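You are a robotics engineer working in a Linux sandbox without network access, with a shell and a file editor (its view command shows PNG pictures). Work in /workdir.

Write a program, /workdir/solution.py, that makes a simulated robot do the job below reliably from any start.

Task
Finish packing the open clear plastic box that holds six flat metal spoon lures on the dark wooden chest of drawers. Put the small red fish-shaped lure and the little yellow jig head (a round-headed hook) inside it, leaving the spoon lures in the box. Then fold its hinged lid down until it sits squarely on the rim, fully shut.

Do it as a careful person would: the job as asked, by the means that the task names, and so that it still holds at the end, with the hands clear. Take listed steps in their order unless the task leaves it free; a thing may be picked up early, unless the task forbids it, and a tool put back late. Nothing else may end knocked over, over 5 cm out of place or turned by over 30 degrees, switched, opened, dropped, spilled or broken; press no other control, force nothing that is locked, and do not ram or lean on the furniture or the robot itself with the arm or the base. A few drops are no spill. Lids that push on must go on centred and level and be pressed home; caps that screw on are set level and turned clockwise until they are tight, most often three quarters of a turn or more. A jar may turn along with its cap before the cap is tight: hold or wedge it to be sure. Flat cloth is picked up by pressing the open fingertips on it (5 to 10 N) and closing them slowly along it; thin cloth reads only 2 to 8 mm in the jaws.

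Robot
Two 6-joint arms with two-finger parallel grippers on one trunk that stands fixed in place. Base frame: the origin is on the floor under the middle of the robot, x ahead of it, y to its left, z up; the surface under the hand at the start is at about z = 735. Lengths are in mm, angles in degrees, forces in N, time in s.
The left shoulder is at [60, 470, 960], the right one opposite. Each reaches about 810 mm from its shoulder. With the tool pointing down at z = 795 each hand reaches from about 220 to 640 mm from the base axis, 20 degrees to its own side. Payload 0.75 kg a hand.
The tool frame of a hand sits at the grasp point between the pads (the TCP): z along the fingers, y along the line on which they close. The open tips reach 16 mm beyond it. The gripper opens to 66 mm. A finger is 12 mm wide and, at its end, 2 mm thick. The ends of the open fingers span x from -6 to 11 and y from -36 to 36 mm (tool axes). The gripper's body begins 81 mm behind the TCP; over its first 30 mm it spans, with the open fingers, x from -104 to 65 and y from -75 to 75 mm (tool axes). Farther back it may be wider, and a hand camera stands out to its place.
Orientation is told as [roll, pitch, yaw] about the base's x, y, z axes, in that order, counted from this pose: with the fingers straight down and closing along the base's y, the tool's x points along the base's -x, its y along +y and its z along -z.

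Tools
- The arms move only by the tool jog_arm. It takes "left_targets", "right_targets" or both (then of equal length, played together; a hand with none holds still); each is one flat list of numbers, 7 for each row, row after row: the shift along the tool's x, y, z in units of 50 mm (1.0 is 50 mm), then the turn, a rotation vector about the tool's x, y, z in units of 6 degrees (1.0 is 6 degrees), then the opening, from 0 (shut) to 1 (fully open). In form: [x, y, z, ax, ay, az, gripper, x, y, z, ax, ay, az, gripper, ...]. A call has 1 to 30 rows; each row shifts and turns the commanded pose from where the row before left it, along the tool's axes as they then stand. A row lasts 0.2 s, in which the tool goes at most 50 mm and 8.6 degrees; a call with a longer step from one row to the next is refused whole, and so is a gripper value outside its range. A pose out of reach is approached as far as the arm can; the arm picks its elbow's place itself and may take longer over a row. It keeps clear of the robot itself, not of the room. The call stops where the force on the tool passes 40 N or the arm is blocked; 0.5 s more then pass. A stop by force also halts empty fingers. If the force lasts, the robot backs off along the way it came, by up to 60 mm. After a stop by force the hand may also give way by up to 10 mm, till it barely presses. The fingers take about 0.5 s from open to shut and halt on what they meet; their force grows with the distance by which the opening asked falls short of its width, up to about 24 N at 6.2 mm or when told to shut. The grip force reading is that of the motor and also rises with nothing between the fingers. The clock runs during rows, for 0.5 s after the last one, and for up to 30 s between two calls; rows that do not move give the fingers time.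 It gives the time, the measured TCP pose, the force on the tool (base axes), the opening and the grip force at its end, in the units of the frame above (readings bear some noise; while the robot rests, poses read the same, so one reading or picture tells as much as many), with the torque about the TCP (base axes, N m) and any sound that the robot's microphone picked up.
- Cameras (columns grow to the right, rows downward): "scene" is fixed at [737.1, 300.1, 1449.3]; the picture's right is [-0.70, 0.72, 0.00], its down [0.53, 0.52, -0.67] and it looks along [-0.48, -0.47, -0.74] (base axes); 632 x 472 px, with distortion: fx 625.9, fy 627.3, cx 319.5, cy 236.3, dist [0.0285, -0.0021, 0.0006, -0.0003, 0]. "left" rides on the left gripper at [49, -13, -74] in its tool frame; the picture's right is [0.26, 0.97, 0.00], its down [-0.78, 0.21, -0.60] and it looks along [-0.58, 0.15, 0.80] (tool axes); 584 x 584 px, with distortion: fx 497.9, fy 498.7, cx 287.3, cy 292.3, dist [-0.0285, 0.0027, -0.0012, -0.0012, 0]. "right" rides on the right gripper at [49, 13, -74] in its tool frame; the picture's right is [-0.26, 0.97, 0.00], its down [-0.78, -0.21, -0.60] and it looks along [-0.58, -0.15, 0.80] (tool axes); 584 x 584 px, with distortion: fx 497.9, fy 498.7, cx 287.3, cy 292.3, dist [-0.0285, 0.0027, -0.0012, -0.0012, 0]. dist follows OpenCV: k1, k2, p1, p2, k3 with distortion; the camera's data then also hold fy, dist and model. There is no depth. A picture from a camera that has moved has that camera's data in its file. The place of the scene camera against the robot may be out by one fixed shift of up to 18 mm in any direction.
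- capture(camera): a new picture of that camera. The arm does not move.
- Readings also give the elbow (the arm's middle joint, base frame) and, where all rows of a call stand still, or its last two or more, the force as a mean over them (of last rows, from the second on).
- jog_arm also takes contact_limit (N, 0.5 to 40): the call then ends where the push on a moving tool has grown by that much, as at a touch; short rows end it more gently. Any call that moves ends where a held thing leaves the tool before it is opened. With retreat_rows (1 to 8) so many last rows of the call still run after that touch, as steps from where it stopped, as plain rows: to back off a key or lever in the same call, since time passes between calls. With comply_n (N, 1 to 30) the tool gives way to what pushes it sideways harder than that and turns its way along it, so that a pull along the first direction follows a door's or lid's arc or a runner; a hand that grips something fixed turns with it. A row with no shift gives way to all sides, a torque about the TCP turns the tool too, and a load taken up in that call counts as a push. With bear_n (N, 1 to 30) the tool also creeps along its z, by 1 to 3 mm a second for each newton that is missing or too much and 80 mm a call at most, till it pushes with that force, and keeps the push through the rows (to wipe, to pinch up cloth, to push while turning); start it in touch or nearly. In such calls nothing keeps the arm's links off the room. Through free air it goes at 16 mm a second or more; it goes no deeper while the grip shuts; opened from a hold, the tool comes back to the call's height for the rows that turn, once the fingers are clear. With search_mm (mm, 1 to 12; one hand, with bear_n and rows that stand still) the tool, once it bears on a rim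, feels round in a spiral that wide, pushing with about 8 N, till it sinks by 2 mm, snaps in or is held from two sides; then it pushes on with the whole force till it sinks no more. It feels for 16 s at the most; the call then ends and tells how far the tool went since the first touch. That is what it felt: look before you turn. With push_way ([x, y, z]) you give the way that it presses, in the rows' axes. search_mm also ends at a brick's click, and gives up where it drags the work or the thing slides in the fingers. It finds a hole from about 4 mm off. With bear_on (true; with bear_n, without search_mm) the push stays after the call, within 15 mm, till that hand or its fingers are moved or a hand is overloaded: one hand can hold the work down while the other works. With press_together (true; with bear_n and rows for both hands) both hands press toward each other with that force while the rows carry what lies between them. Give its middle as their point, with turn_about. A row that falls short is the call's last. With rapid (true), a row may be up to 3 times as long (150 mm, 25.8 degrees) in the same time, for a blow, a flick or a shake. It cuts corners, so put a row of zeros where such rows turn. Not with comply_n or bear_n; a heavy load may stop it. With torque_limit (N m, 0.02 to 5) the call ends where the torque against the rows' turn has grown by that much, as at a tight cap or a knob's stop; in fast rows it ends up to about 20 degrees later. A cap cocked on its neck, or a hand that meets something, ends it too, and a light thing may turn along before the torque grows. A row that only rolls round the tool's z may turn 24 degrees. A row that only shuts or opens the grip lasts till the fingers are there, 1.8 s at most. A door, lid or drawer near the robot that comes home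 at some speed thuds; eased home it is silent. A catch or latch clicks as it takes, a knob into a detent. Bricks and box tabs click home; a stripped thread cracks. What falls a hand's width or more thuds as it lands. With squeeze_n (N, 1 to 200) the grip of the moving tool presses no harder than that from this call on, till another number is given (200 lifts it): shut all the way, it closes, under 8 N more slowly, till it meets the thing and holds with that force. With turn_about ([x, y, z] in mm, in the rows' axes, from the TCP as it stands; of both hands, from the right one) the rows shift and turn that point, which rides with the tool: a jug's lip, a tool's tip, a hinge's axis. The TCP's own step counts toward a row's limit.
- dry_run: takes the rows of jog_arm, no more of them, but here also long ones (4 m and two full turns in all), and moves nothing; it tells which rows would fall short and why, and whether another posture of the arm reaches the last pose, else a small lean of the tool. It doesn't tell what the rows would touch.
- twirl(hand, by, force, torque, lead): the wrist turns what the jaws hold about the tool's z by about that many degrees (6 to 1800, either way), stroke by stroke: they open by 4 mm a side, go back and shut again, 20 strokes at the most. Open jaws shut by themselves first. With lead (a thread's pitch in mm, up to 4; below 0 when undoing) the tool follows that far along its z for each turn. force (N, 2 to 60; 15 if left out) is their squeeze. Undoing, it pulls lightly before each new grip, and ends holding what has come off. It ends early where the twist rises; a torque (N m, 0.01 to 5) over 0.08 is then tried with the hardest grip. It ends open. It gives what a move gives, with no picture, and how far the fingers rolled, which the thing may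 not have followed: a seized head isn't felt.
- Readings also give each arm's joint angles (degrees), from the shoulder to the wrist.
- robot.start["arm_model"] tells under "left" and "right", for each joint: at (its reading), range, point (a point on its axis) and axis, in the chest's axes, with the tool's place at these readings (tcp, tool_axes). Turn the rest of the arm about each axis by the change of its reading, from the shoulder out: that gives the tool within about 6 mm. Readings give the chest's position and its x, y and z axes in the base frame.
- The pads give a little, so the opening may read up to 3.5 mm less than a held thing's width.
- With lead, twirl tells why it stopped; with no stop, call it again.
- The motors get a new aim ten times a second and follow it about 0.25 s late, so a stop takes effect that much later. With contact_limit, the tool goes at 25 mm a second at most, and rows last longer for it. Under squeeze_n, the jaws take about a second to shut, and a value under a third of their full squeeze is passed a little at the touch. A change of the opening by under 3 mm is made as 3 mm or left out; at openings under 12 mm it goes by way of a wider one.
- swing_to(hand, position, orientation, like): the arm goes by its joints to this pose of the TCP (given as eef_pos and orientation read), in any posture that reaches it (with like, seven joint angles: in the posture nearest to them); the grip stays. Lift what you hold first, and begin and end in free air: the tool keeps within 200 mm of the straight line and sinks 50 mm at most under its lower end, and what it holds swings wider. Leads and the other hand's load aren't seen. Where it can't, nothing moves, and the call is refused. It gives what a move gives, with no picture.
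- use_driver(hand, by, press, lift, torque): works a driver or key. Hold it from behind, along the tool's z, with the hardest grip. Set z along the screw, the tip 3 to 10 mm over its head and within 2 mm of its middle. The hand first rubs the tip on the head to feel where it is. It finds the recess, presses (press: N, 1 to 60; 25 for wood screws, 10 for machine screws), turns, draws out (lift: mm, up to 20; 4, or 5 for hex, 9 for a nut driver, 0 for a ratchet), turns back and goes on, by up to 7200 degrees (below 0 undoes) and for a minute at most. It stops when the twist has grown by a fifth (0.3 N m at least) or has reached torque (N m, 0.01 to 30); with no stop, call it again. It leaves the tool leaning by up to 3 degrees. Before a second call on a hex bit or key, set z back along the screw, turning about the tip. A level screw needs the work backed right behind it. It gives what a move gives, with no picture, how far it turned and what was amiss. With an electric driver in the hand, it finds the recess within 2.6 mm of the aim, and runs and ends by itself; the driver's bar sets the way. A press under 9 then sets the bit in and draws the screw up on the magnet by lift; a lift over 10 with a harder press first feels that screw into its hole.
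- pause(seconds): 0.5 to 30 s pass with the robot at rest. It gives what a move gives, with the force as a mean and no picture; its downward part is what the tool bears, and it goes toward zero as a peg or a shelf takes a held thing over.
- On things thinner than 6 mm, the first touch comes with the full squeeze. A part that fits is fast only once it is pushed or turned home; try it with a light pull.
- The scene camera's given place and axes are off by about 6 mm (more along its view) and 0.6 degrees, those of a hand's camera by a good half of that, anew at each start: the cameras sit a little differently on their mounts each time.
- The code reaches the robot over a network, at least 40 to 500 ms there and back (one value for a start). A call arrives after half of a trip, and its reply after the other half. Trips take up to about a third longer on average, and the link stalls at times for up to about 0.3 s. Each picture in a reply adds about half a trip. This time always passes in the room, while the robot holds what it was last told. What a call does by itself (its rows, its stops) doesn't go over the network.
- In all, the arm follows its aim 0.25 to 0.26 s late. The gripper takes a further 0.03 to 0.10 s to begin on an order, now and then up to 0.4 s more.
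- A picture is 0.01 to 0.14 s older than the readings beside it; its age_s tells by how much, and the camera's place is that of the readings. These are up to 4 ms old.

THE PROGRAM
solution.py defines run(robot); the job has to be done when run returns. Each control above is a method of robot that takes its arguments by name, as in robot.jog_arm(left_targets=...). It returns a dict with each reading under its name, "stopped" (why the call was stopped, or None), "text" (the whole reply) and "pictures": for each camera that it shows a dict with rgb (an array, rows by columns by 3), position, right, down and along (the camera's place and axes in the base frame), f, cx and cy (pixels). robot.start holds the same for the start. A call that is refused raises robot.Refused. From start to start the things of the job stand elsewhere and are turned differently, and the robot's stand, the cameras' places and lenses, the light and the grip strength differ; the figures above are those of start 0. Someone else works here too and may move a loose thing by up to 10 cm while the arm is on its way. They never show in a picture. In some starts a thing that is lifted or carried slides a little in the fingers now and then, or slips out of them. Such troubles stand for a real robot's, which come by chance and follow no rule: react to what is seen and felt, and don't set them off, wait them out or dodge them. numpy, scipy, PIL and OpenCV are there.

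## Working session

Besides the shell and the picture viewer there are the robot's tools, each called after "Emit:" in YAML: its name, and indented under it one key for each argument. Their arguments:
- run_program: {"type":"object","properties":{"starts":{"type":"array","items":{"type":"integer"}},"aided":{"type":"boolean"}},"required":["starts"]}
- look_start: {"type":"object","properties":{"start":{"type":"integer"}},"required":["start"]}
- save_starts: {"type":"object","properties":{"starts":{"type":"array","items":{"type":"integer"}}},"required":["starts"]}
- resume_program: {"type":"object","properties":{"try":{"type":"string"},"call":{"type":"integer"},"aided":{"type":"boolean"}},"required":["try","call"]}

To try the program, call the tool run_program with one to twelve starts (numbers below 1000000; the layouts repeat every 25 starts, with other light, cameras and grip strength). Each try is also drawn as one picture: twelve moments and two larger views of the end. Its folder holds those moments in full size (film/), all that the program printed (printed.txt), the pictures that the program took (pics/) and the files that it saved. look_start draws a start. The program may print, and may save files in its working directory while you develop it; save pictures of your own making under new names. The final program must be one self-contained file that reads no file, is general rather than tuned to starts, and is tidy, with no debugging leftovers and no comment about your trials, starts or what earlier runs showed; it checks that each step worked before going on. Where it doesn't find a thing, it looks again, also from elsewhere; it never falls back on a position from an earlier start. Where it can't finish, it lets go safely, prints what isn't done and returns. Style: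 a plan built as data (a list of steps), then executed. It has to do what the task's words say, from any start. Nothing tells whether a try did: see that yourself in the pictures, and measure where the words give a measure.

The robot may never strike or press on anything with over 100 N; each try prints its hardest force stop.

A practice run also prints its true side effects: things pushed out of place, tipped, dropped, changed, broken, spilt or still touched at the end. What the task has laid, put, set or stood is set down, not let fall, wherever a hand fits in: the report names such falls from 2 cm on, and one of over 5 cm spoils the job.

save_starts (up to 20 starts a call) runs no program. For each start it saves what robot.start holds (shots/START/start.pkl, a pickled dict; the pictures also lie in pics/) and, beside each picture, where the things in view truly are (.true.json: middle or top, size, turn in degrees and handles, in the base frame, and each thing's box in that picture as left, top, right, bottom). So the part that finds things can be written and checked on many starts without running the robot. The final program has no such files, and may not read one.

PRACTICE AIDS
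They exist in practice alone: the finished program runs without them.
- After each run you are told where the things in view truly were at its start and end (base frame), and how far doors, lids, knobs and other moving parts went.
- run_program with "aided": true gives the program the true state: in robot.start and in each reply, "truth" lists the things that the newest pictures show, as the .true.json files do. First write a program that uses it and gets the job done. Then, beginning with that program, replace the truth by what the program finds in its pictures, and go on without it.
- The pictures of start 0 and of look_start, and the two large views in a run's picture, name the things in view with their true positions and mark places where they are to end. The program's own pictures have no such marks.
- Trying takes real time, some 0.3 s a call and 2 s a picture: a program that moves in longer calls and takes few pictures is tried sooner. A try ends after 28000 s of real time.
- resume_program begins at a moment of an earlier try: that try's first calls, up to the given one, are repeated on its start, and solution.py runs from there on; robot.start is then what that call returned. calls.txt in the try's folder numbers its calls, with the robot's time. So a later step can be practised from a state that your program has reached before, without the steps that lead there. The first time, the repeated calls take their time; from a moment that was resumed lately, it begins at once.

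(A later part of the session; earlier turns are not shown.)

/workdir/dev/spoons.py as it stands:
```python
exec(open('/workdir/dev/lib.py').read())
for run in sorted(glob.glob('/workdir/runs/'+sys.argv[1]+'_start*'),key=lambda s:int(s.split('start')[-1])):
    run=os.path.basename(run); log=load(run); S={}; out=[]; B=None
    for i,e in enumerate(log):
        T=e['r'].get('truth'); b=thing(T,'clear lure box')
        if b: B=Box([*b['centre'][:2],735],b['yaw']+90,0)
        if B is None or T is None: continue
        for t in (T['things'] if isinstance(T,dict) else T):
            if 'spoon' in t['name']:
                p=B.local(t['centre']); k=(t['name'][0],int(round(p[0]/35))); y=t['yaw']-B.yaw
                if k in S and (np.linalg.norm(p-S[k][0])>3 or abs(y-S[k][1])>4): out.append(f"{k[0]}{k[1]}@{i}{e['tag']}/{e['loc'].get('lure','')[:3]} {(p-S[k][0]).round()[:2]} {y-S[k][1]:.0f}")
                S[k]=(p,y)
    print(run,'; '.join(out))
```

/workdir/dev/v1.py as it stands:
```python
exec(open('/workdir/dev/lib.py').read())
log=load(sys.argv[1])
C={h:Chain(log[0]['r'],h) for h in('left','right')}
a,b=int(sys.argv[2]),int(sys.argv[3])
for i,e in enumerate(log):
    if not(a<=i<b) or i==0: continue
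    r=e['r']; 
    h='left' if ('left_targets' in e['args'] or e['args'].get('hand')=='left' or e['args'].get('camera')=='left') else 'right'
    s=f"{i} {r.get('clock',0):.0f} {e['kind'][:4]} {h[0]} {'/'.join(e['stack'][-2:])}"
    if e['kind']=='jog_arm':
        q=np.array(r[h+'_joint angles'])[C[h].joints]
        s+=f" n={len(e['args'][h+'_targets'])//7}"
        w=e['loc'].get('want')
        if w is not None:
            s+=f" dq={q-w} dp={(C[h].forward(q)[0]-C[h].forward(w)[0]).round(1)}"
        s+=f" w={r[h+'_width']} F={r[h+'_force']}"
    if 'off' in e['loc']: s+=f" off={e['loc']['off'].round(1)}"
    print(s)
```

Emit:
run_program:
  starts: [104,106,121,108,111,123,144]
  aided: true

```text
start 104: the program ran to its end; ended at 211 s after 95 calls; force stops 0; side effects: none; picture: runs/017_start104/film.png
truly, at the start (base frame, mm): red crankbait middle [505.0, 84.0, 744.0], turned 32.0 degrees; clear lure box top [485.0, -90.0, 738.0], turned -80.0 degrees; yellow jig head middle [404.0, -283.0, 744.0], turned 112.0 degrees; clear lure box lid middle [561.0, -77.0, 853.0], turned to 100.0 degrees (shut 0.0, open 110.0); silver spoon lure middle [443.0, -57.0, 741.0], turned -79.0 degrees; silver spoon lure middle [478.0, -50.0, 741.0], turned -81.0 degrees; gold spoon lure middle [458.0, -136.0, 741.0], turned -80.0 degrees; clear lure box middle [485.0, -90.0, 760.0], turned -80.0 degrees; line counter middle [480.0, -270.0, 754.0], turned 20.0 degrees; silver spoon lure middle [513.0, -44.0, 741.0], turned -83.0 degrees; gold spoon lure middle [492.0, -129.0, 741.0], turned -77.0 degrees; fishing magazine middle [470.0, -305.0, 737.0], turned -3.0 degrees; gold spoon lure middle [526.0, -123.0, 741.0], turned -81.0 degrees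; split shot tin lid middle [610.0, 65.0, 761.0], turned 0.0 degrees; lip balm middle [523.0, -344.0, 747.0], turned -114.0 degrees
truly, at the end (base frame, mm): red crankbait middle [461.0, -58.0, 747.0], turned -83.0 degrees; clear lure box top [485.0, -90.0, 738.0], turned -80.0 degrees; clear lure box lid middle [483.0, -90.0, 787.0], turned to -0.0 degrees (shut 0.0, open 110.0); line counter middle [481.0, -269.0, 754.0], turned 20.0 degrees; fishing magazine middle [472.0, -304.0, 737.0], turned -3.0 degrees; yellow cap middle [451.0, -512.0, 774.0], turned -62.0 degrees; lip balm middle [525.0, -343.0, 747.0], turned -114.0 degrees; gold spoon lure middle [458.0, -135.0, 741.0], turned -80.0 degrees; gold spoon lure middle [492.0, -129.0, 741.0], turned -77.0 degrees; clear lure box middle [485.0, -90.0, 760.0], turned -80.0 degrees; gold spoon lure middle [526.0, -123.0, 741.0], turned -81.0 degrees; silver spoon lure middle [443.0, -57.0, 741.0], turned -80.0 degrees; silver spoon lure middle [479.0, -50.0, 741.0], turned -82.0 degrees
truly, parts that move: clear lure box lid turns from 0 (shut) to 110 (open) degrees: 100 at the start, -0 to 100 on the way, -0 at the end; camping lantern power button slides from 0 (shut) to 3 (open) mm: -0 at the start, -0 to -0 on the way, -0 at the end; black spinning reel crank turns from 0 (shut) to 360 (open) degrees: 0.5 at the start, 0.5 to 0.5 on the way, 0.5 at the end; top chest drawer slides from 0 (shut) to 285 (open) mm: 0 at the start, 0 to 0 on the way, 0 at the end
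Trying to put the jig head into the box: the jig head is not where it was.
Done: both lures are in the box and its lid is shut.

start 106: the program ran to its end; ended at 180 s after 90 calls; force stops 0; side effects: none; picture: runs/017_start106/film.png
truly, at the start (base frame, mm): red crankbait middle [352.0, 18.0, 744.0], turned 41.0 degrees; clear lure box top [435.0, -140.0, 738.0], turned -80.0 degrees; yellow jig head middle [365.0, -331.0, 744.0], turned 168.0 degrees; clear lure box lid middle [511.0, -127.0, 853.0], turned to 100.0 degrees (shut 0.0, open 110.0); yellow cap middle [401.0, -562.0, 774.0], turned -62.0 degrees; lip balm middle [473.0, -394.0, 747.0], turned -114.0 degrees; line counter middle [430.0, -320.0, 754.0], turned 20.0 degrees; silver spoon lure middle [393.0, -107.0, 741.0], turned -79.0 degrees; fishing magazine middle [420.0, -355.0, 737.0], turned -3.0 degrees; silver spoon lure middle [428.0, -100.0, 741.0], turned -81.0 degrees; clear lure box middle [435.0, -140.0, 760.0], turned -80.0 degrees; silver spoon lure middle [463.0, -94.0, 741.0], turned -83.0 degrees; knots book middle [643.0, -530.0, 797.0], turned 84.0 degrees; turkey feather middle [765.0, -473.0, 889.0], turned 130.0 degrees; gold spoon lure middle [408.0, -186.0, 741.0], turned -80.0 degrees; split shot tin lid middle [560.0, 15.0, 761.0], turned 0.0 degrees
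truly, at the end (base frame, mm): red crankbait middle [415.0, -118.0, 749.0], turned -75.0 degrees; clear lure box lid middle [433.0, -140.0, 787.0], turned to -0.0 degrees (shut 0.0, open 110.0); line counter middle [430.0, -321.0, 754.0], turned 20.0 degrees; fishing magazine middle [420.0, -356.0, 737.0], turned -3.0 degrees; lip balm middle [474.0, -395.0, 747.0], turned -114.0 degrees; gold spoon lure middle [408.0, -186.0, 741.0], turned -80.0 degrees; yellow cap middle [401.0, -562.0, 774.0], turned -62.0 degrees; clear lure box middle [435.0, -140.0, 760.0], turned -80.0 degrees; silver spoon lure middle [394.0, -107.0, 741.0], turned -79.0 degrees; silver spoon lure middle [429.0, -100.0, 741.0], turned -82.0 degrees; silver spoon lure middle [463.0, -94.0, 741.0], turned -83.0 degrees; red owl figurine middle [650.0, -400.0, 782.0], turned -55.0 degrees; boar skull middle [669.0, -247.0, 822.0], turned -62.0 degrees
truly, parts that move: clear lure box lid turns from 0 (shut) to 110 (open) degrees: 100 at the start, -0 to 100 on the way, -0 at the end; camping lantern power button slides from 0 (shut) to 3 (open) mm: -0 at the start, -0 to -0 on the way, -0 at the end; top chest drawer slides from 0 (shut) to 285 (open) mm: 0 at the start, 0 to 0 on the way, 0 at the end; black spinning reel crank turns from 0 (shut) to 360 (open) degrees: 0.5 at the start, 0.5 to 0.5 on the way, 0.5 at the end
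Done: both lures are in the box and its lid is shut.

start 121: the program ran to its end; ended at 243 s after 118 calls; force stops 0; side effects: none; picture: runs/017_start121/film.png
truly, at the start (base frame, mm): red crankbait middle [467.0, 49.0, 744.0], turned 106.0 degrees; clear lure box top [435.0, -140.0, 738.0], turned -80.0 degrees; yellow jig head middle [353.0, -345.0, 744.0], turned 81.0 degrees; clear lure box lid middle [511.0, -127.0, 853.0], turned to 100.0 degrees (shut 0.0, open 110.0); line counter middle [430.0, -320.0, 754.0], turned 20.0 degrees; fishing magazine middle [420.0, -355.0, 737.0], turned -3.0 degrees; lip balm middle [473.0, -394.0, 747.0], turned -114.0 degrees; gold spoon lure middle [408.0, -186.0, 741.0], turned -80.0 degrees; gold spoon lure middle [442.0, -179.0, 741.0], turned -77.0 degrees; clear lure box middle [435.0, -140.0, 760.0], turned -80.0 degrees; gold spoon lure middle [476.0, -173.0, 741.0], turned -81.0 degrees; silver spoon lure middle [393.0, -107.0, 741.0], turned -79.0 degrees; silver spoon lure middle [428.0, -100.0, 741.0], turned -81.0 degrees; yellow cap middle [401.0, -562.0, 774.0], turned -62.0 degrees; silver spoon lure middle [463.0, -94.0, 741.0], turned -83.0 degrees; boar skull middle [669.0, -247.0, 822.0], turned -62.0 degrees
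truly, at the end (base frame, mm): red crankbait middle [411.0, -110.0, 749.0], turned -73.0 degrees; clear lure box top [435.0, -139.0, 738.0], turned -80.0 degrees; clear lure box lid middle [433.0, -140.0, 787.0], turned to -0.0 degrees (shut 0.0, open 110.0); line counter middle [433.0, -319.0, 754.0], turned 21.0 degrees; fishing magazine middle [424.0, -355.0, 737.0], turned -2.0 degrees; lip balm middle [478.0, -393.0, 747.0], turned -113.0 degrees; gold spoon lure middle [408.0, -185.0, 741.0], turned -80.0 degrees; yellow cap middle [401.0, -562.0, 774.0], turned -62.0 degrees; clear lure box middle [435.0, -139.0, 760.0], turned -80.0 degrees; silver spoon lure middle [394.0, -107.0, 741.0], turned -79.0 degrees; silver spoon lure middle [428.0, -100.0, 741.0], turned -82.0 degrees; silver spoon lure middle [463.0, -94.0, 741.0], turned -83.0 degrees; red owl figurine middle [650.0, -400.0, 782.0], turned -55.0 degrees
truly, parts that move: clear lure box lid turns from 0 (shut) to 110 (open) degrees: 100 at the start, -0 to 100 on the way, -0 at the end; camping lantern power button slides from 0 (shut) to 3 (open) mm: -0 at the start, -0 to -0 on the way, -0 at the end; black spinning reel crank turns from 0 (shut) to 360 (open) degrees: 0.5 at the start, 0.5 to 0.5 on the way, 0.5 at the end; top chest drawer slides from 0 (shut) to 285 (open) mm: 0 at the start, 0 to 0 on the way, 0 at the end
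Trying to put the red lure into the box: the fingers do not come to the red lure.
Trying to put the jig head into the box: the jig head is out of sight.
Done: both lures are in the box and its lid is shut.

start 108: the program ran to its end; ended at 194 s after 83 calls; force stops 0; side effects: none; picture: runs/017_start108/film.png
truly, at the start (base frame, mm): red crankbait middle [422.0, 65.0, 744.0], turned 133.0 degrees; clear lure box top [435.0, -90.0, 738.0], turned -80.0 degrees; yellow jig head middle [354.0, -297.0, 744.0], turned -94.0 degrees; clear lure box lid middle [511.0, -77.0, 853.0], turned to 100.0 degrees (shut 0.0, open 110.0); line counter middle [430.0, -270.0, 754.0], turned 20.0 degrees; fishing magazine middle [420.0, -305.0, 737.0], turned -3.0 degrees; lip balm middle [473.0, -344.0, 747.0], turned -114.0 degrees; gold spoon lure middle [408.0, -136.0, 741.0], turned -80.0 degrees; silver spoon lure middle [393.0, -57.0, 741.0], turned -79.0 degrees; yellow cap middle [401.0, -512.0, 774.0], turned -62.0 degrees; gold spoon lure middle [442.0, -129.0, 741.0], turned -77.0 degrees; silver spoon lure middle [428.0, -50.0, 741.0], turned -81.0 degrees; clear lure box middle [435.0, -90.0, 760.0], turned -80.0 degrees; gold spoon lure middle [476.0, -123.0, 741.0], turned -81.0 degrees; silver spoon lure middle [463.0, -44.0, 741.0], turned -83.0 degrees; split shot tin lid middle [560.0, 65.0, 761.0], turned 0.0 degrees
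truly, at the end (base frame, mm): red crankbait middle [411.0, -46.0, 747.0], turned 92.0 degrees; clear lure box top [435.0, -90.0, 738.0], turned -80.0 degrees; clear lure box lid middle [433.0, -90.0, 787.0], turned to -0.0 degrees (shut 0.0, open 110.0); line counter middle [430.0, -270.0, 754.0], turned 20.0 degrees; fishing magazine middle [420.0, -305.0, 737.0], turned -3.0 degrees; yellow cap middle [401.0, -512.0, 774.0], turned -62.0 degrees; lip balm middle [473.0, -344.0, 747.0], turned -114.0 degrees; gold spoon lure middle [408.0, -135.0, 741.0], turned -80.0 degrees; gold spoon lure middle [442.0, -129.0, 741.0], turned -77.0 degrees; clear lure box middle [435.0, -90.0, 760.0], turned -80.0 degrees; silver spoon lure middle [392.0, -57.0, 741.0], turned -79.0 degrees; silver spoon lure middle [429.0, -50.0, 741.0], turned -84.0 degrees; red owl figurine middle [650.0, -350.0, 782.0], turned -55.0 degrees; knots book middle [643.0, -480.0, 797.0], turned 84.0 degrees; pond life book middle [639.0, -480.0, 776.0], turned 88.0 degrees; silver spoon lure middle [463.0, -44.0, 741.0], turned -83.0 degrees
truly, parts that move: clear lure box lid turns from 0 (shut) to 110 (open) degrees: 100 at the start, -0 to 100 on the way, -0 at the end; camping lantern power button slides from 0 (shut) to 3 (open) mm: -0 at the start, -0 to -0 on the way, -0 at the end; top chest drawer slides from 0 (shut) to 285 (open) mm: 0 at the start, 0 to 0 on the way, 0 at the end; black spinning reel crank turns from 0 (shut) to 360 (open) degrees: 0.5 at the start, 0.5 to 0.5 on the way, 0.5 at the end
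Done: both lures are in the box and its lid is shut.

start 111: the program ran to its end; ended at 179 s after 94 calls; force stops 0; side effects: none; picture: runs/017_start111/film.png
truly, at the start (base frame, mm): red crankbait middle [342.0, 86.0, 744.0], turned -71.0 degrees; clear lure box top [385.0, -90.0, 738.0], turned -80.0 degrees; yellow jig head middle [357.0, -357.0, 744.0], turned 82.0 degrees; clear lure box lid middle [461.0, -77.0, 853.0], turned to 100.0 degrees (shut 0.0, open 110.0); lip balm middle [423.0, -344.0, 747.0], turned -114.0 degrees; line counter middle [380.0, -270.0, 754.0], turned 20.0 degrees; yellow cap middle [351.0, -512.0, 774.0], turned -62.0 degrees; fishing magazine middle [370.0, -305.0, 737.0], turned -3.0 degrees; knots book middle [593.0, -480.0, 797.0], turned 84.0 degrees; turkey feather middle [715.0, -423.0, 889.0], turned 130.0 degrees; red owl figurine middle [600.0, -350.0, 782.0], turned -55.0 degrees; pond life book middle [589.0, -480.0, 776.0], turned 88.0 degrees; boar skull middle [619.0, -197.0, 822.0], turned -62.0 degrees; silver spoon lure middle [343.0, -57.0, 741.0], turned -79.0 degrees; wild game book middle [585.0, -480.0, 749.0], turned 92.0 degrees; bug spray can middle [695.0, -365.0, 825.0], turned -55.0 degrees
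truly, at the end (base frame, mm): red crankbait middle [363.0, -55.0, 747.0], turned -80.0 degrees; clear lure box lid middle [383.0, -90.0, 787.0], turned to -0.0 degrees (shut 0.0, open 110.0); line counter middle [380.0, -270.0, 754.0], turned 20.0 degrees; yellow cap middle [351.0, -512.0, 774.0], turned -62.0 degrees; fishing magazine middle [369.0, -305.0, 737.0], turned -3.0 degrees; lip balm middle [423.0, -344.0, 747.0], turned -115.0 degrees; knots book middle [593.0, -480.0, 797.0], turned 84.0 degrees; red owl figurine middle [600.0, -350.0, 782.0], turned -55.0 degrees; clear lure box middle [385.0, -90.0, 760.0], turned -80.0 degrees; pond life book middle [589.0, -480.0, 776.0], turned 88.0 degrees; wild game book middle [585.0, -480.0, 749.0], turned 92.0 degrees; silver spoon lure middle [340.0, -58.0, 741.0], turned -79.0 degrees; boar skull middle [619.0, -197.0, 822.0], turned -62.0 degrees; silver spoon lure middle [383.0, -51.0, 741.0], turned -83.0 degrees; turkey feather middle [715.0, -423.0, 889.0], turned 130.0 degrees; silver spoon lure middle [413.0, -44.0, 741.0], turned -83.0 degrees
truly, parts that move: clear lure box lid turns from 0 (shut) to 110 (open) degrees: 100 at the start, -0 to 100 on the way, -0 at the end; camping lantern power button slides from 0 (shut) to 3 (open) mm: -0 at the start, -0 to -0 on the way, -0 at the end; top chest drawer slides from 0 (shut) to 285 (open) mm: 0 at the start, 0 to 0 on the way, 0 at the end; black spinning reel crank turns from 0 (shut) to 360 (open) degrees: 0.5 at the start, 0.5 to 0.5 on the way, 0.5 at the end
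Trying to put the red lure into the box: the red lure is out of sight.
Done: both lures are in the box and its lid is shut.

start 123: the program ran to its end; ended at 189 s after 91 calls; force stops 0; side effects: none; picture: runs/017_start123/film.png
truly, at the start (base frame, mm): red crankbait middle [408.0, 109.0, 744.0], turned 139.0 degrees; clear lure box top [435.0, -90.0, 738.0], turned -80.0 degrees; yellow jig head middle [360.0, -271.0, 744.0], turned 37.0 degrees; clear lure box lid middle [511.0, -77.0, 853.0], turned to 100.0 degrees (shut 0.0, open 110.0); silver spoon lure middle [393.0, -57.0, 741.0], turned -79.0 degrees; silver spoon lure middle [428.0, -50.0, 741.0], turned -81.0 degrees; silver spoon lure middle [463.0, -44.0, 741.0], turned -83.0 degrees; clear lure box middle [435.0, -90.0, 760.0], turned -80.0 degrees; split shot tin lid middle [560.0, 65.0, 761.0], turned 0.0 degrees; split shot tin middle [560.0, 65.0, 750.0], turned 0.0 degrees; camping lantern power button middle [611.0, 23.0, 791.0], slid to -0.0 (shut 0.0, open 3.0); gold spoon lure middle [408.0, -136.0, 741.0], turned -80.0 degrees; gold spoon lure middle [442.0, -129.0, 741.0], turned -77.0 degrees; gold spoon lure middle [476.0, -123.0, 741.0], turned -81.0 degrees; camping lantern middle [650.0, 45.0, 836.0], turned -60.0 degrees; line counter middle [430.0, -270.0, 754.0], turned 20.0 degrees
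truly, at the end (base frame, mm): red crankbait middle [413.0, -45.0, 747.0], turned 99.0 degrees; clear lure box lid middle [433.0, -90.0, 787.0], turned to -0.0 degrees (shut 0.0, open 110.0); line counter middle [430.0, -270.0, 754.0], turned 20.0 degrees; fishing magazine middle [421.0, -305.0, 737.0], turned -3.0 degrees; yellow cap middle [401.0, -512.0, 774.0], turned -62.0 degrees; lip balm middle [474.0, -344.0, 747.0], turned -114.0 degrees; gold spoon lure middle [408.0, -135.0, 741.0], turned -80.0 degrees; gold spoon lure middle [442.0, -129.0, 741.0], turned -77.0 degrees; clear lure box middle [435.0, -90.0, 760.0], turned -80.0 degrees; gold spoon lure middle [476.0, -123.0, 741.0], turned -82.0 degrees; silver spoon lure middle [390.0, -55.0, 741.0], turned -78.0 degrees; red owl figurine middle [650.0, -350.0, 782.0], turned -55.0 degrees; knots book middle [643.0, -480.0, 797.0], turned 84.0 degrees; silver spoon lure middle [434.0, -50.0, 741.0], turned -83.0 degrees; pond life book middle [639.0, -480.0, 776.0], turned 88.0 degrees; silver spoon lure middle [463.0, -44.0, 741.0], turned -83.0 degrees
truly, parts that move: clear lure box lid turns from 0 (shut) to 110 (open) degrees: 100 at the start, -0 to 100 on the way, -0 at the end; camping lantern power button slides from 0 (shut) to 3 (open) mm: -0 at the start, -0 to -0 on the way, -0 at the end; top chest drawer slides from 0 (shut) to 285 (open) mm: 0 at the start, 0 to 0 on the way, 0 at the end; black spinning reel crank turns from 0 (shut) to 360 (open) degrees: 0.5 at the start, 0.5 to 0.5 on the way, 0.5 at the end
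Done: both lures are in the box and its lid is shut.

start 144: the program ran to its end; ended at 204 s after 97 calls; force stops 0; side effects: none; picture: runs/017_start144/film.png
truly, at the start (base frame, mm): red crankbait middle [467.0, 52.0, 744.0], turned 131.0 degrees; clear lure box top [435.0, -90.0, 738.0], turned -80.0 degrees; yellow jig head middle [362.0, -324.0, 744.0], turned 16.0 degrees; clear lure box lid middle [511.0, -77.0, 853.0], turned to 100.0 degrees (shut 0.0, open 110.0); silver spoon lure middle [393.0, -57.0, 741.0], turned -79.0 degrees; silver spoon lure middle [428.0, -50.0, 741.0], turned -81.0 degrees; silver spoon lure middle [463.0, -44.0, 741.0], turned -83.0 degrees; clear lure box middle [435.0, -90.0, 760.0], turned -80.0 degrees; split shot tin lid middle [560.0, 65.0, 761.0], turned 0.0 degrees; split shot tin middle [560.0, 65.0, 750.0], turned 0.0 degrees; camping lantern power button middle [611.0, 23.0, 791.0], slid to -0.0 (shut 0.0, open 3.0); gold spoon lure middle [408.0, -136.0, 741.0], turned -80.0 degrees; gold spoon lure middle [442.0, -129.0, 741.0], turned -77.0 degrees; gold spoon lure middle [476.0, -123.0, 741.0], turned -81.0 degrees; camping lantern middle [650.0, 45.0, 836.0], turned -60.0 degrees; line counter middle [430.0, -270.0, 754.0], turned 20.0 degrees
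truly, at the end (base frame, mm): red crankbait middle [410.0, -42.0, 747.0], turned 93.0 degrees; clear lure box lid middle [433.0, -90.0, 787.0], turned to -0.0 degrees (shut 0.0, open 110.0); line counter middle [430.0, -270.0, 754.0], turned 20.0 degrees; fishing magazine middle [420.0, -305.0, 737.0], turned -3.0 degrees; yellow cap middle [401.0, -512.0, 774.0], turned -62.0 degrees; lip balm middle [474.0, -344.0, 747.0], turned -114.0 degrees; gold spoon lure middle [408.0, -136.0, 741.0], turned -80.0 degrees; clear lure box middle [435.0, -90.0, 760.0], turned -80.0 degrees; silver spoon lure middle [393.0, -57.0, 741.0], turned -79.0 degrees; red owl figurine middle [650.0, -350.0, 782.0], turned -55.0 degrees; silver spoon lure middle [428.0, -50.0, 741.0], turned -81.0 degrees; knots book middle [643.0, -480.0, 797.0], turned 84.0 degrees; pond life book middle [639.0, -480.0, 776.0], turned 88.0 degrees; silver spoon lure middle [463.0, -44.0, 741.0], turned -83.0 degrees
truly, parts that move: clear lure box lid turns from 0 (shut) to 110 (open) degrees: 100 at the start, -0 to 100 on the way, -0 at the end; camping lantern power button slides from 0 (shut) to 3 (open) mm: -0 at the start, -0 to -0 on the way, -0 at the end; black spinning reel crank turns from 0 (shut) to 360 (open) degrees: 0.5 at the start, 0.5 to 0.5 on the way, 0.5 at the end; top chest drawer slides from 0 (shut) to 285 (open) mm: 0 at the start, 0 to 0 on the way, 0 at the end
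Trying to put the red lure into the box: the red lure is not where it was.
Done: both lures are in the box and its lid is shut.
```

```bash
cd /workdir; python dev/ev.py 017; python dev/spoons.py 017; python dev/v1.py 017_start121 22 100 | cut -c1-170
```

```text
017_start104 | r [-18  36  12] y-93 t0 | y [35  7  8] y2 t2 F11 lid [1.3] rfall 12 t21; yfall 0 t2; rfall 0 t0; yfall 11 t27
017_start106 | r [-16  25  14] y-85 t21 | y [37  6  8] y0 t2 F13 lid [0.5] rfall 11 t22; yfall 0 t2; rfall 0 t21; yfall 9 t27
017_start108 | r [-16  47  12] y82 t0 | y [27 -2  8] y-15 t2 F12 lid [0.2] rfall 11 t7; yfall 0 t2; rfall 0 t0; yfall 6 t20
017_start111 | r [-16  38  12] y-90 t0 | y [20 -1  8] y-27 t2 F17 lid [1.4] rfall 3 t5; yfall 0 t2; rfall 0 t0; yfall 7 t13
017_start121 | r [-19  33  14] y-83 t29 | y [38  4  8] y-8 t2 F13 lid [0.5] rfall 13 t27; yfall 0 t2; rfall 0 t30; yfall 8 t21
017_start123 | r [-14  48  12] y89 t0 | y [33 -4  8] y-38 t2 F15 lid [1.3] rfall 4 t6; yfall 0 t2; rfall 0 t0; yfall 8 t26
017_start144 | r [-16  52  12] y83 t0 | y [-12 -11  10] y-145 t7 F10 lid [-0.1] rfall 10 t7; yfall 0 t2; rfall 0 t0; yfall 5 t2
017_start104 
017_start106 
017_start108 
017_start111 s0@51put/red [ 4. -1.] -2; s-1@51put/red [-4. -0.] 0
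017_start121 
017_start123 s0@46put/red [ 6. -0.] -1
017_start144 
22 39 jog_ l search/move n=8 dq=[ 0.16  0.46 -0.18  0.01  0.12 -0.2 ] dp=[-1.2 -0.9 -3.1] w=65.9 F=[12.6, -23.9, 1.6]
23 0 capt l pick/search
24 42 jog_ l search/move n=7 dq=[ 0.08 -0.41  0.88 -0.28 -0.14 -0.04] dp=[-1.5  2.  -0.6] w=65.9 F=[-20.3, 21.6, -1.3]
25 0 capt l pick/search
26 48 jog_ l pick/move n=15 dq=[0.08 0.38 0.41 0.02 0.08 0.22] dp=[-2.7  1.9 -6. ] w=35.0 F=[4.5, -3.4, 4.9]
27 0 capt l pick/track
28 50 jog_ l pick n=5 dq=[-0.02  0.51 -1.61 -0.03  0.85  0.06] dp=[ 2.8 -2.5  3. ] w=35.0 F=[-18.5, 20.8, 3.9]
29 51 jog_ l pick n=2 dq=[-0.1   0.41 -0.51  0.    0.15 -0.6 ] dp=[ 1.3  0.1 -1.6] w=35.0 F=[18.0, -21.9, -6.1]
30 0 capt l pick/track
31 54 jog_ l pick n=6 dq=[-0.05 -0.22  0.22  0.   -0.41 -0.17] dp=[ 0.9 -0.5  1.2] w=35.0 F=[-17.7, 20.4, 4.3]
32 56 jog_ l pick n=5 dq=[-0.15  0.14 -0.23  0.1   0.    0.  ] dp=[ 1.4  0.3 -0.2] w=35.0 F=[-19.9, 21.2, 4.7]
33 0 capt l pick/track
34 57 jog_ l pick n=4 dq=[ 0.07  0.2   0.07 -0.02  0.43  0.12] dp=[-2.   1.5 -2.5] w=35.0 F=[21.1, -23.5, -8.2] off=[-0.3 -1.   3.5]
35 59 jog_ l pick n=2 dq=[ 0.   -0.    0.2   0.   -0.07  0.02] dp=[-0.5  0.6 -1. ] w=35.0 F=[21.2, -24.7, -8.6] off=[-0.3 -1.   3.5]
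36 60 jog_ l pick n=5 dq=[-0.14 -0.05  0.03  0.1  -0.06 -0.38] dp=[0.9 0.6 0.4] w=35.1 F=[-18.9, 19.9, 6.0] off=[-0.3 -1.   3.5]
37 0 capt l pick/track off=[-0.3 -1.   3.5]
38 62 jog_ l pick n=2 dq=[-0.16 -0.04  0.18 -0.1  -0.16 -0.3 ] dp=[ 1.2  1.6 -0.5] w=35.0 F=[21.2, -21.6, -8.6] off=[-1.3 -1.2  3.9]
39 64 jog_ l pick n=5 dq=[ 0.1  -0.2   0.06  0.   -0.25  0.01] dp=[ 0.  -1.7  1.8] w=35.0 F=[-15.9, 19.9, 6.4] off=[-1.3 -1.2  3.9]
40 0 capt l pick/track off=[-1.3 -1.2  3.9]
41 65 jog_ l pick n=2 dq=[ 0.    0.25 -0.08  0.   -0.08  0.  ] dp=[-0.1  0.1 -2.1] w=35.0 F=[21.2, -23.8, -8.4] off=[ 1.3 -0.1  4.8]
42 66 jog_ l pick n=2 dq=[ 0.   -0.05  0.2   0.    0.    0.  ] dp=[-0.6  0.7 -0.5] w=35.0 F=[20.7, -22.7, -8.8] off=[ 1.3 -0.1  4.8]
43 68 jog_ l pick n=5 dq=[-0.19 -0.11 -0.2   0.1   0.12  0.  ] dp=[1.9 0.4 2.1] w=35.1 F=[-18.9, 20.8, 6.5] off=[ 1.3 -0.1  4.8]
44 0 capt l pick/track off=[ 1.3 -0.1  4.8]
45 71 jog_ l back_off/withdraw n=8 dq=[ 0.    0.35 -0.76 -0.07  0.52 -0.04] dp=[ 0.8 -0.4  0.4] w=35.0 F=[-3.0, 2.3, -7.4]
46 75 jog_ l search/move n=14 dq=[ 0.02 -0.79  0.8   0.08 -0.8   0.05] dp=[ 0.1 -0.8  3.6] w=65.9 F=[6.5, -7.2, -6.3]
47 0 capt l pick/search
48 81 jog_ l pick/move n=16 dq=[-0.11  0.13  0.24 -0.07 -0.42 -0.25] dp=[ 0.9  0.9 -2.5] w=35.0 F=[5.1, -6.2, 5.9]
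49 0 capt l pick/track
50 83 jog_ l pick n=5 dq=[-0.1  -0.01 -0.12  0.1   0.17 -0.1 ] dp=[0.6 0.5 0.6] w=35.0 F=[-17.8, 19.5, 4.1]
51 0 capt l pick/track
52 86 jog_ l pick n=6 dq=[-0.13  0.26 -0.48  0.29  0.3   0.  ] dp=[ 0.7 -0.1 -0.4] w=35.0 F=[-17.9, 20.1, 5.4]
53 87 jog_ l pick n=5 dq=[ 0.   -0.08 -0.14  0.02  0.23  0.  ] dp=[ 0.2 -0.2  1.5] w=35.0 F=[-15.8, 17.3, 5.5]
54 0 capt l pick/track
55 89 jog_ l pick n=2 dq=[ 0.1   0.05  0.41 -0.1  -0.09  0.1 ] dp=[-1.9  1.  -2.5] w=35.0 F=[21.0, -22.4, -7.3] off=[-0.8 -0.3  5.7]
56 90 jog_ l pick n=2 dq=[ 0.1  -0.1   0.41 -0.12  0.2   0.  ] dp=[-2.1  1.5 -1.1] w=35.0 F=[-4.3, 5.0, -7.1] off=[-0.8 -0.3  5.7]
57 91 jog_ l pick n=2 dq=[ 0.    0.   -0.29  0.28  0.5   0.  ] dp=[-0.7 -0.3  1.2] w=35.0 F=[-5.6, 6.3, -6.7] off=[-0.8 -0.3  5.7]
58 93 jog_ l pick n=5 dq=[-0.   -0.21 -0.22  0.01  0.22  0.02] dp=[ 0.8 -0.8  3.2] w=35.0 F=[-14.2, 14.3, 4.9] off=[-0.8 -0.3  5.7]
59 0 capt l pick/track off=[-0.8 -0.3  5.7]
60 95 jog_ l pick n=4 w=15.8 F=[-4.5, 3.8, 4.5] off=[ 0.5 -1.4  6.1]
61 97 jog_ l pick n=6 dq=[-0.04  0.07 -0.04  0.12  0.09 -0.33] dp=[-0.2  0.4 -0.6] w=15.8 F=[16.4, -18.1, -8.0] off=[ 0.5 -1.4  6.1]
62 99 jog_ l pick/withdraw n=6 dq=[ 0.1  -0.23  0.31 -0.12  0.01 -0.1 ] dp=[-1.1  0.3  0.7] w=15.8 F=[5.8, -6.0, -7.0] off=[ 0.5 -1.4  6.1]
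63 106 jog_ l put/move n=30 dq=[  2.02 -13.36  26.36  -1.15 -10.32 -28.21] dp=[-47.5  41.6  -6.9] w=15.7 F=[14.9, -22.1, -4.6]
64 109 jog_ l put/move n=9 dq=[-0.18  0.04 -0.24 -0.05  0.48 -0.11] dp=[1.2 1.6 0.5] w=15.7 F=[-21.4, 28.1, 0.4]
65 0 capt l put/confirm_box
66 111 jog_ l put n=5 dq=[-0.03 -0.08 -0.01 -0.2   0.46  0.25] dp=[-0.2  1.4  0.4] w=15.7 F=[-15.3, 21.1, 1.3]
67 113 jog_ l put n=7 dq=[ 0.1  -0.2   0.22 -0.3  -0.24  0.21] dp=[ 0.  -0.3  0.9] w=15.7 F=[7.2, -9.5, 4.2]
68 115 jog_ l put n=7 dq=[ 0.   -0.69  0.21  0.21 -0.31 -0.22] dp=[ 1.1 -2.2  7.1] w=15.7 F=[-6.2, 9.7, 7.2]
69 117 jog_ l put n=4 w=25.8 F=[-16.5, 22.4, 4.5]
70 119 jog_ l put/withdraw n=6 dq=[ 0.    0.59 -0.36  0.19  0.36 -0.21] dp=[-1.3  0.5 -4.8] w=25.8 F=[-3.8, 4.1, -8.6]
71 126 jog_ l move/park n=30 dq=[ 30.33  31.41 -17.94   1.81 -15.41  29.19] dp=[ -12.1 -230.7 -104.6] w=25.8 F=[-9.9, 14.4, -2.2]
72 129 jog_ l move/park n=10 dq=[-0.07 -0.89 -0.04  0.01 -0.81 -0.31] dp=[ 2.  -0.6  4.2] w=25.8 F=[12.1, -7.8, 4.7]
73 131 jog_ r view_box/move n=9 dq=[ 0.12  0.09  0.14  0.06 -0.21 -0.12] dp=[-0.7  0.9 -1.4] w=65.9 F=[-10.6, -11.4, -4.0]
74 0 capt r check_packed/view_box
75 0 capt r spots/scene
76 135 jog_ r search/move n=11 dq=[-0.24  0.13 -0.05 -0.25 -0.05  0.02] dp=[ 1.  -1.6 -0.4] w=65.9 F=[10.5, 4.4, -1.0]
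77 0 capt r pick/search
78 147 jog_ r pick/move n=19 dq=[ 0.07  0.25 -0.13  0.02 -0.22  0.2 ] dp=[ 0.9  0.8 -1. ] w=28.0 F=[-9.4, -3.9, 3.7]
79 0 capt r pick/track
80 153 jog_ r search/move n=19 dq=[ 0.03 -0.27  0.14 -0.01 -0.05  0.04] dp=[-0.4 -0.   0.6] w=65.9 F=[10.1, 3.0, -3.1]
81 0 capt r pick/search
82 155 jog_ r search/move n=5 dq=[ 0.09  0.15 -0.07  0.18  0.14 -0.43] dp=[-0.4  0.9 -0.5] w=65.9 F=[-11.5, -0.1, -1.0]
83 0 capt r pick/search
84 166 jog_ r pick/move n=18 dq=[-0.2   0.08 -0.2  -0.07  0.2  -0.15] dp=[ 0.8 -1.3  0.3] w=28.0 F=[-10.8, -2.1, 2.8]
85 0 capt r pick/track
86 168 jog_ r pick n=5 dq=[ 0.11  0.15 -0.28  0.    0.22  0.05] dp=[0.8 0.8 0. ] w=28.0 F=[2.2, 2.2, 5.2]
87 0 capt r pick/track
88 170 jog_ r pick n=6 dq=[-0.16  0.08 -0.03 -0.03  0.14 -0.1 ] dp=[-0.3 -1.1 -0.3] w=28.0 F=[2.8, 1.2, 5.7]
89 172 jog_ r pick n=5 dq=[-0.16 -0.61  0.1  -0.1   0.71 -0.17] dp=[-0.8 -1.4  3.5] w=28.7 F=[0.7, -2.6, 16.8]
90 0 capt r pick/track
91 174 jog_ r pick n=4 w=9.2 F=[-0.9, -0.6, 21.1] off=[0.8 0.4 4. ]
92 176 jog_ r pick n=6 dq=[ 0.1   0.48 -0.13 -0.2  -0.06 -0.05] dp=[-0.3  0.1 -2.5] w=9.2 F=[-2.6, -1.1, -9.8] off=[0.8 0.4 4. ]
93 178 jog_ r pick/withdraw n=6 dq=[ 0.    0.07  0.27  0.02 -0.54  0.15] dp=[-0.2  0.  -1.4] w=9.2 F=[-0.4, 0.0, -9.2] off=[0.8 0.4 4. ]
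94 186 jog_ r put/move n=30 dq=[ -9.72 -20.4   35.9    2.18 -10.32  95.57] dp=[ -89.4 -153.    -6.7] w=9.2 F=[11.0, 7.7, -5.4]
95 191 jog_ r put/move n=22 dq=[ 0.18 -0.3  -0.4  -0.12  0.58  0.67] dp=[0.3 1.6 4.4] w=9.2 F=[-11.0, -12.0, 1.4]
96 0 capt r put/confirm_box
97 193 jog_ r put n=5 dq=[ 0.21 -0.31  0.24 -0.1  -0.15  0.43] dp=[-1.2  1.2  1.7] w=9.2 F=[1.5, 2.6, 6.0]
98 196 jog_ r put n=7 dq=[-0.09 -0.21  0.27 -0.18 -0.3   0.  ] dp=[ 0.5 -0.8  0.8] w=9.2 F=[1.0, 2.2, 5.5]
99 198 jog_ r put n=7 dq=[ 0.   -0.29  0.26 -0.35 -0.01  0.14] dp=[ 0.1 -0.9  1.5] w=9.2 F=[-9.9, -9.0, 8.4]
```

```bash
cd /workdir; ls; cat build.sh; wc -l src/*.py; cat src/a_base.py src/b_arm.py
```

```text
build.sh
dev
pics
runs
shots
solution.py
src
start0
view
#!/bin/sh
cd /workdir; cat src/[a-w]_*.py > solution.py
[ "$1" = final ] || cat dev/spy.py >> solution.py
python -c "import ast;ast.parse(open('solution.py').read())"; wc -l solution.py
   44 src/a_base.py
  200 src/b_arm.py
  126 src/c_view.py
   67 src/d_hand.py
  135 src/e_box.py
  119 src/f_lure.py
   87 src/g_room.py
  174 src/h_plan.py
  395 src/i_job.py
   64 src/x1.py
   66 src/x2.py
   72 src/x3.py
   77 src/x4.py
 1626 total
import collections
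import copy
import functools
import itertools

import cv2
import numpy as np
from scipy.optimize import least_squares
from scipy.spatial.transform import Rotation

DOWN = np.diag([-1.0, 1.0, -1.0])
UP = np.array([0.0, 0.0, 1.0])
FULL_WIDTH = 66.0
TABLE = 735.0


def rot(vector):
    """Rotation matrix of a rotation vector in degrees."""
    return Rotation.from_rotvec(np.radians(vector)).as_matrix()


def rotvec(matrix):
    return np.degrees(Rotation.from_matrix(matrix).as_rotvec())


def unit(vector):
    return np.asarray(vector, float) / np.linalg.norm(vector)


def heading(degrees):
    return np.array([np.cos(np.radians(degrees)), np.sin(np.radians(degrees)), 0.0])


def azimuth(vector):
    return float(np.degrees(np.arctan2(vector[1], vector[0])))


def wrap(degrees):
    return (degrees + 180.0) % 360.0 - 180.0


def tool_axes(yaw, pitch=0.0, roll=0.0):
    """Tool axes: fingers down, tipped ahead by pitch and to the left by roll, then turned by yaw."""
    return rot([0, 0, yaw]) @ rot([roll, 0, 0]) @ rot([0, -pitch, 0]) @ DOWN

WRIST_LENGTH, WRIST_REACH = 200.0, 601.0
EASY_REACH = 565.0  # farther out, the joints' friction reads as a large force
END_ZONE = np.array([4, 2, 4, 4, 4, 4])  # degrees kept free at the ends of the joints' ranges
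SPARE = 5.0  # mm of reach that a plan leaves for corrections; the end zones widen with it
FRICTION = np.array([0.17, 1.2, 0.4, 0.12, 0.28, 0.2])  # degrees by which a moving joint trails its command


class Chain:
    """Forward and inverse kinematics of one arm, from the robot's own description."""

    def __init__(self, start, hand):
        model = start["arm_model"][hand]
        chest = np.array(start["chest position"])
        self.joints = [i for i, axis in enumerate(model["axis"]) if np.linalg.norm(axis) > 0.5]
        self.zero = np.array(model["at"])[self.joints]
        self.limits = np.array(model["range"])[self.joints]
        self.points = np.array(model["point"])[self.joints] + chest
        self.axes = np.array([unit(model["axis"][i]) for i in self.joints])
        self.cross = np.array([np.cross(np.eye(3), axis) for axis in self.axes])
        self.tcp = np.array(model["tcp"]) + chest
        self.tool = Rotation.from_matrix(np.array(model["tool_axes"]).T).as_matrix()

    def forward(self, angles):
        """Tool place, tool axes and the Jacobian (mm and degrees per degree)."""
        turn, shift, axes, points = np.eye(3), np.zeros(3), [], []
        for axis, k, point, a in zip(self.axes, self.cross, self.points, np.radians(angles - self.zero)):
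            axes.append(turn @ axis)
            points.append(turn @ point + shift)
            step = np.eye(3) + np.sin(a) * k + (1 - np.cos(a)) * k @ k
            shift = shift + turn @ (point - step @ point)
            turn = turn @ step
        place, axes = turn @ self.tcp + shift, np.array(axes)
        jacobian = np.vstack([np.radians(np.cross(axes, place - np.array(points))).T, axes.T])
        return place, turn @ self.tool, jacobian

    def inverse(self, place, axes, spare):
        """Joint angles for the pose in the arm's usual posture, well inside their ranges; None if there are none."""
        if np.linalg.norm(place - WRIST_LENGTH * axes[:, 2] - self.points[1]) > WRIST_REACH - spare:
            return None
        angles = self.zero.copy()
        for _ in range(40):
            at, now, jacobian = self.forward(angles)
            miss = np.r_[place - at, rotvec(axes @ now.T)]
            if np.abs(miss).max() < 0.01:
                angles = wrap(angles)
                slack = np.minimum(angles - self.limits[:, 0], self.limits[:, 1] - angles)
                inside = np.all(slack > END_ZONE * (1 + spare / 4))
                return angles if inside and angles[4] * np.sign(self.zero[4]) > 14 + spare else None
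            step = np.linalg.solve(jacobian.T @ jacobian + 1e-3 * np.eye(6), jacobian.T @ miss)
            if np.linalg.norm(miss[3:]) > 60 and abs(miss[3:] @ now[:, 2]) > 30:
                angles[5] += miss[3:] @ jacobian[3:, 5]
            else:
                angles += step * min(1.0, 25.0 / np.abs(step).max())
        return None


class Trouble(Exception):
    """A step did not go as planned."""


class Unseen(Trouble):
    """A thing was looked for everywhere and not found."""


# A lure in the jaws: its origin and axes in the tool's frame, the joint angles at which it was taken,
# and how much lower than its readings the hand then was.
Grip = collections.namedtuple("Grip", "lure centre turn source droop")


class Arm:
    """One arm, moved by joint angles. Its poses are the readings as corrected by what its camera has shown."""

    def __init__(self, robot, hand):
        self.robot, self.hand, self.side = robot, hand, 1 if hand == "left" else -1
        self.chain = Chain(robot.start, hand)
        self.shoulder = self.chain.points[1]
        self.grip, self.clicked = None, False
        self.read(robot.start)
        self.command, self.opening, self.in_step = self.angles, FULL_WIDTH, False
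        self.learned = {1: np.zeros(6), -1: np.zeros(6)}
        self.twist, self.rise = np.eye(3), 0.0
        camera = View(robot.start["pictures"][hand])
        axes = Rotation.from_euler("xyz", robot.start[hand + "_orientation"], degrees=True).as_matrix() @ DOWN
        self.mount = (camera.place - robot.start[hand + "_eef_pos"]) @ axes, axes.T @ camera.axes

    def read(self, reply):
        self.readings = reply[self.hand + "_joint angles"]
        self.angles = np.array(self.readings)[self.chain.joints]
        self.width, self.force = reply[self.hand + "_width"], np.array(reply[self.hand + "_force"])
        self.clicked |= "click" in str(reply.get("heard"))

    @property
    def load(self):
        """Points on what the hand holds (tool frame)."""
        return self.grip.centre + self.grip.lure.hull @ self.grip.turn.T if self.grip else np.zeros((0, 3))

    def pose(self, angles=None):
        place, axes, _ = self.chain.forward(self.angles if angles is None else angles)
        return place + self.rise * UP, self.twist @ axes

    def stretch(self, place, axes):
        """Distance from shoulder to wrist at one or many tool poses."""
        return np.linalg.norm(place - self.rise * UP - WRIST_LENGTH * axes[..., 2] - self.shoulder, axis=-1)

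    def solve(self, place, axes, spare=0.0):
        return self.chain.inverse(place - self.rise * UP, self.twist.T @ axes, spare)

    def reach(self, place, axes):
        angles = self.solve(place, axes)
        if angles is None:
            raise Trouble(f"the {self.hand} hand cannot reach where it has to go")
        return angles

    def look(self):
        view = View(self.robot.capture(camera=self.hand)["pictures"][self.hand])
        mask_fingers(view, self.mount, self.width)
        place, axes = self.pose()
        return view.moved(place + axes @ self.mount[0], axes @ self.mount[1])

    def sag(self, angles):
        """How far the joints hang below their commands; at the shoulder that grows with the reach."""
        place, axes, _ = self.chain.forward(angles)
        reach = np.linalg.norm((place - WRIST_LENGTH * axes[:, 2] - self.shoulder)[:2])
        return np.array([0, min(1.5, (reach - 130) / 235), 0.3, 0, 0, 0])

    def lead(self, angles, ways):
        """How far the commands must run ahead of joints that move the given ways."""
        return ways * FRICTION - self.sag(angles) + np.where(ways > 0, self.learned[1], self.learned[-1])

    def play(self, commands):
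        """Sends one row for each set of joint commands, and more where a row would be too long."""
        rows, (place, axes, _) = [], self.chain.forward(self.command)
        for command in commands:
            goal, goal_axes, _ = self.chain.forward(command)
            shift, turn = goal - place, rotvec(axes.T @ goal_axes)
            count = int(max(np.linalg.norm(shift) / 48, np.linalg.norm(turn) / 8.4)) + 1
            for _ in range(count):
                rows.append(np.r_[shift @ axes / count / 50, turn / count / 6, self.opening / FULL_WIDTH])
                axes = axes @ rot(turn / count)
            place, self.command = goal, command
        for first in range(0, len(rows), 30):
            reply = self.robot.jog_arm(**{self.hand + "_targets": np.ravel(rows[first:first + 30]).tolist()})
            self.read(reply)
            if reply["stopped"]:
                self.command, self.in_step = self.angles, False
                raise Trouble(f"the {self.hand} arm stopped: {reply['stopped']}")

    def travel(self, goals, stride=30.0, learn=True):
        """Goes through joint goals, a stride (mm) to a row and slower at the end."""
        commands, here, lead, ways = [], self.angles, self.command - self.angles, np.zeros(6)
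        for number, goal in enumerate(goals, 1):
            moving = np.abs(goal - here) > 0.5 * FRICTION.clip(0.2, 0.3)
            goal, ways = np.where(moving, goal, here), np.where(moving, np.sign(goal - here), ways)
            (a, a_axes), (b, b_axes) = self.pose(here), self.pose(goal)
            count = int(max(np.linalg.norm(b - a), 4 * np.linalg.norm(rotvec(a_axes.T @ b_axes))) / stride) + 1
            shares = np.arange(1, count + 1) / count
            if number == len(goals) and np.linalg.norm(b - a) > 8:
                shares = np.r_[shares[:-1], 1 - 0.35 / count, 1 - 0.1 / count, 1]
            for angles in here + np.outer(shares, goal - here):
                lead = np.where(moving, self.lead(angles, ways), lead)
                commands.append(angles + lead)
            here = goal
        self.play(commands + commands[-1:])
        for way in (1, -1) if learn and self.in_step else ():
            self.learned[way] = np.clip(self.learned[way] + 0.5 * (ways == way) * (here - self.angles), -1.0, 1.0)

    def settle(self, goal, tolerance, stride=20.0):
        """Goes to a joint goal and corrects until the tool is within the tolerance (mm)."""
        for _ in range(3):
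            if np.linalg.norm(self.pose()[0] - self.pose(goal)[0]) < tolerance and np.abs(goal - self.angles).max() < 1.5:
                break
            self.travel([goal], stride)

    def lower(self, goal):
        """Goes slowly down to a joint goal where it may touch something; gives the height (mm) that it stays above."""
        self.travel([goal], 6, learn=False)
        return self.pose()[0][2] - self.pose(goal)[0][2]

    def nudge(self, shift):
        """Shifts the command a little; against something fixed, that adds about a newton for each millimetre."""
        jacobian = self.chain.forward(self.command)[2]
        self.play([self.command + np.linalg.solve(jacobian, np.r_[shift, 0, 0, 0])] * 2)

    def set_jaws(self, opening):
        self.opening = opening
        self.play([self.command] * 4)

    def let_go(self):
        opening, self.grip = self.grip.lure.release, None
        self.set_jaws(opening)

    def take_over(self):
        """Gives the arm a known command, which it lacks at the start and after a stop. Needs free air."""
        self.command = self.angles - self.sag(self.angles)
        place, axes, _ = self.chain.forward(self.command)
        orientation = Rotation.from_matrix(axes @ DOWN).as_euler("xyz", degrees=True)
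        self.read(self.robot.swing_to(hand=self.hand, position=place.tolist(), orientation=orientation.tolist(),
                                      like=list(self.readings)))
        self.in_step = True
```

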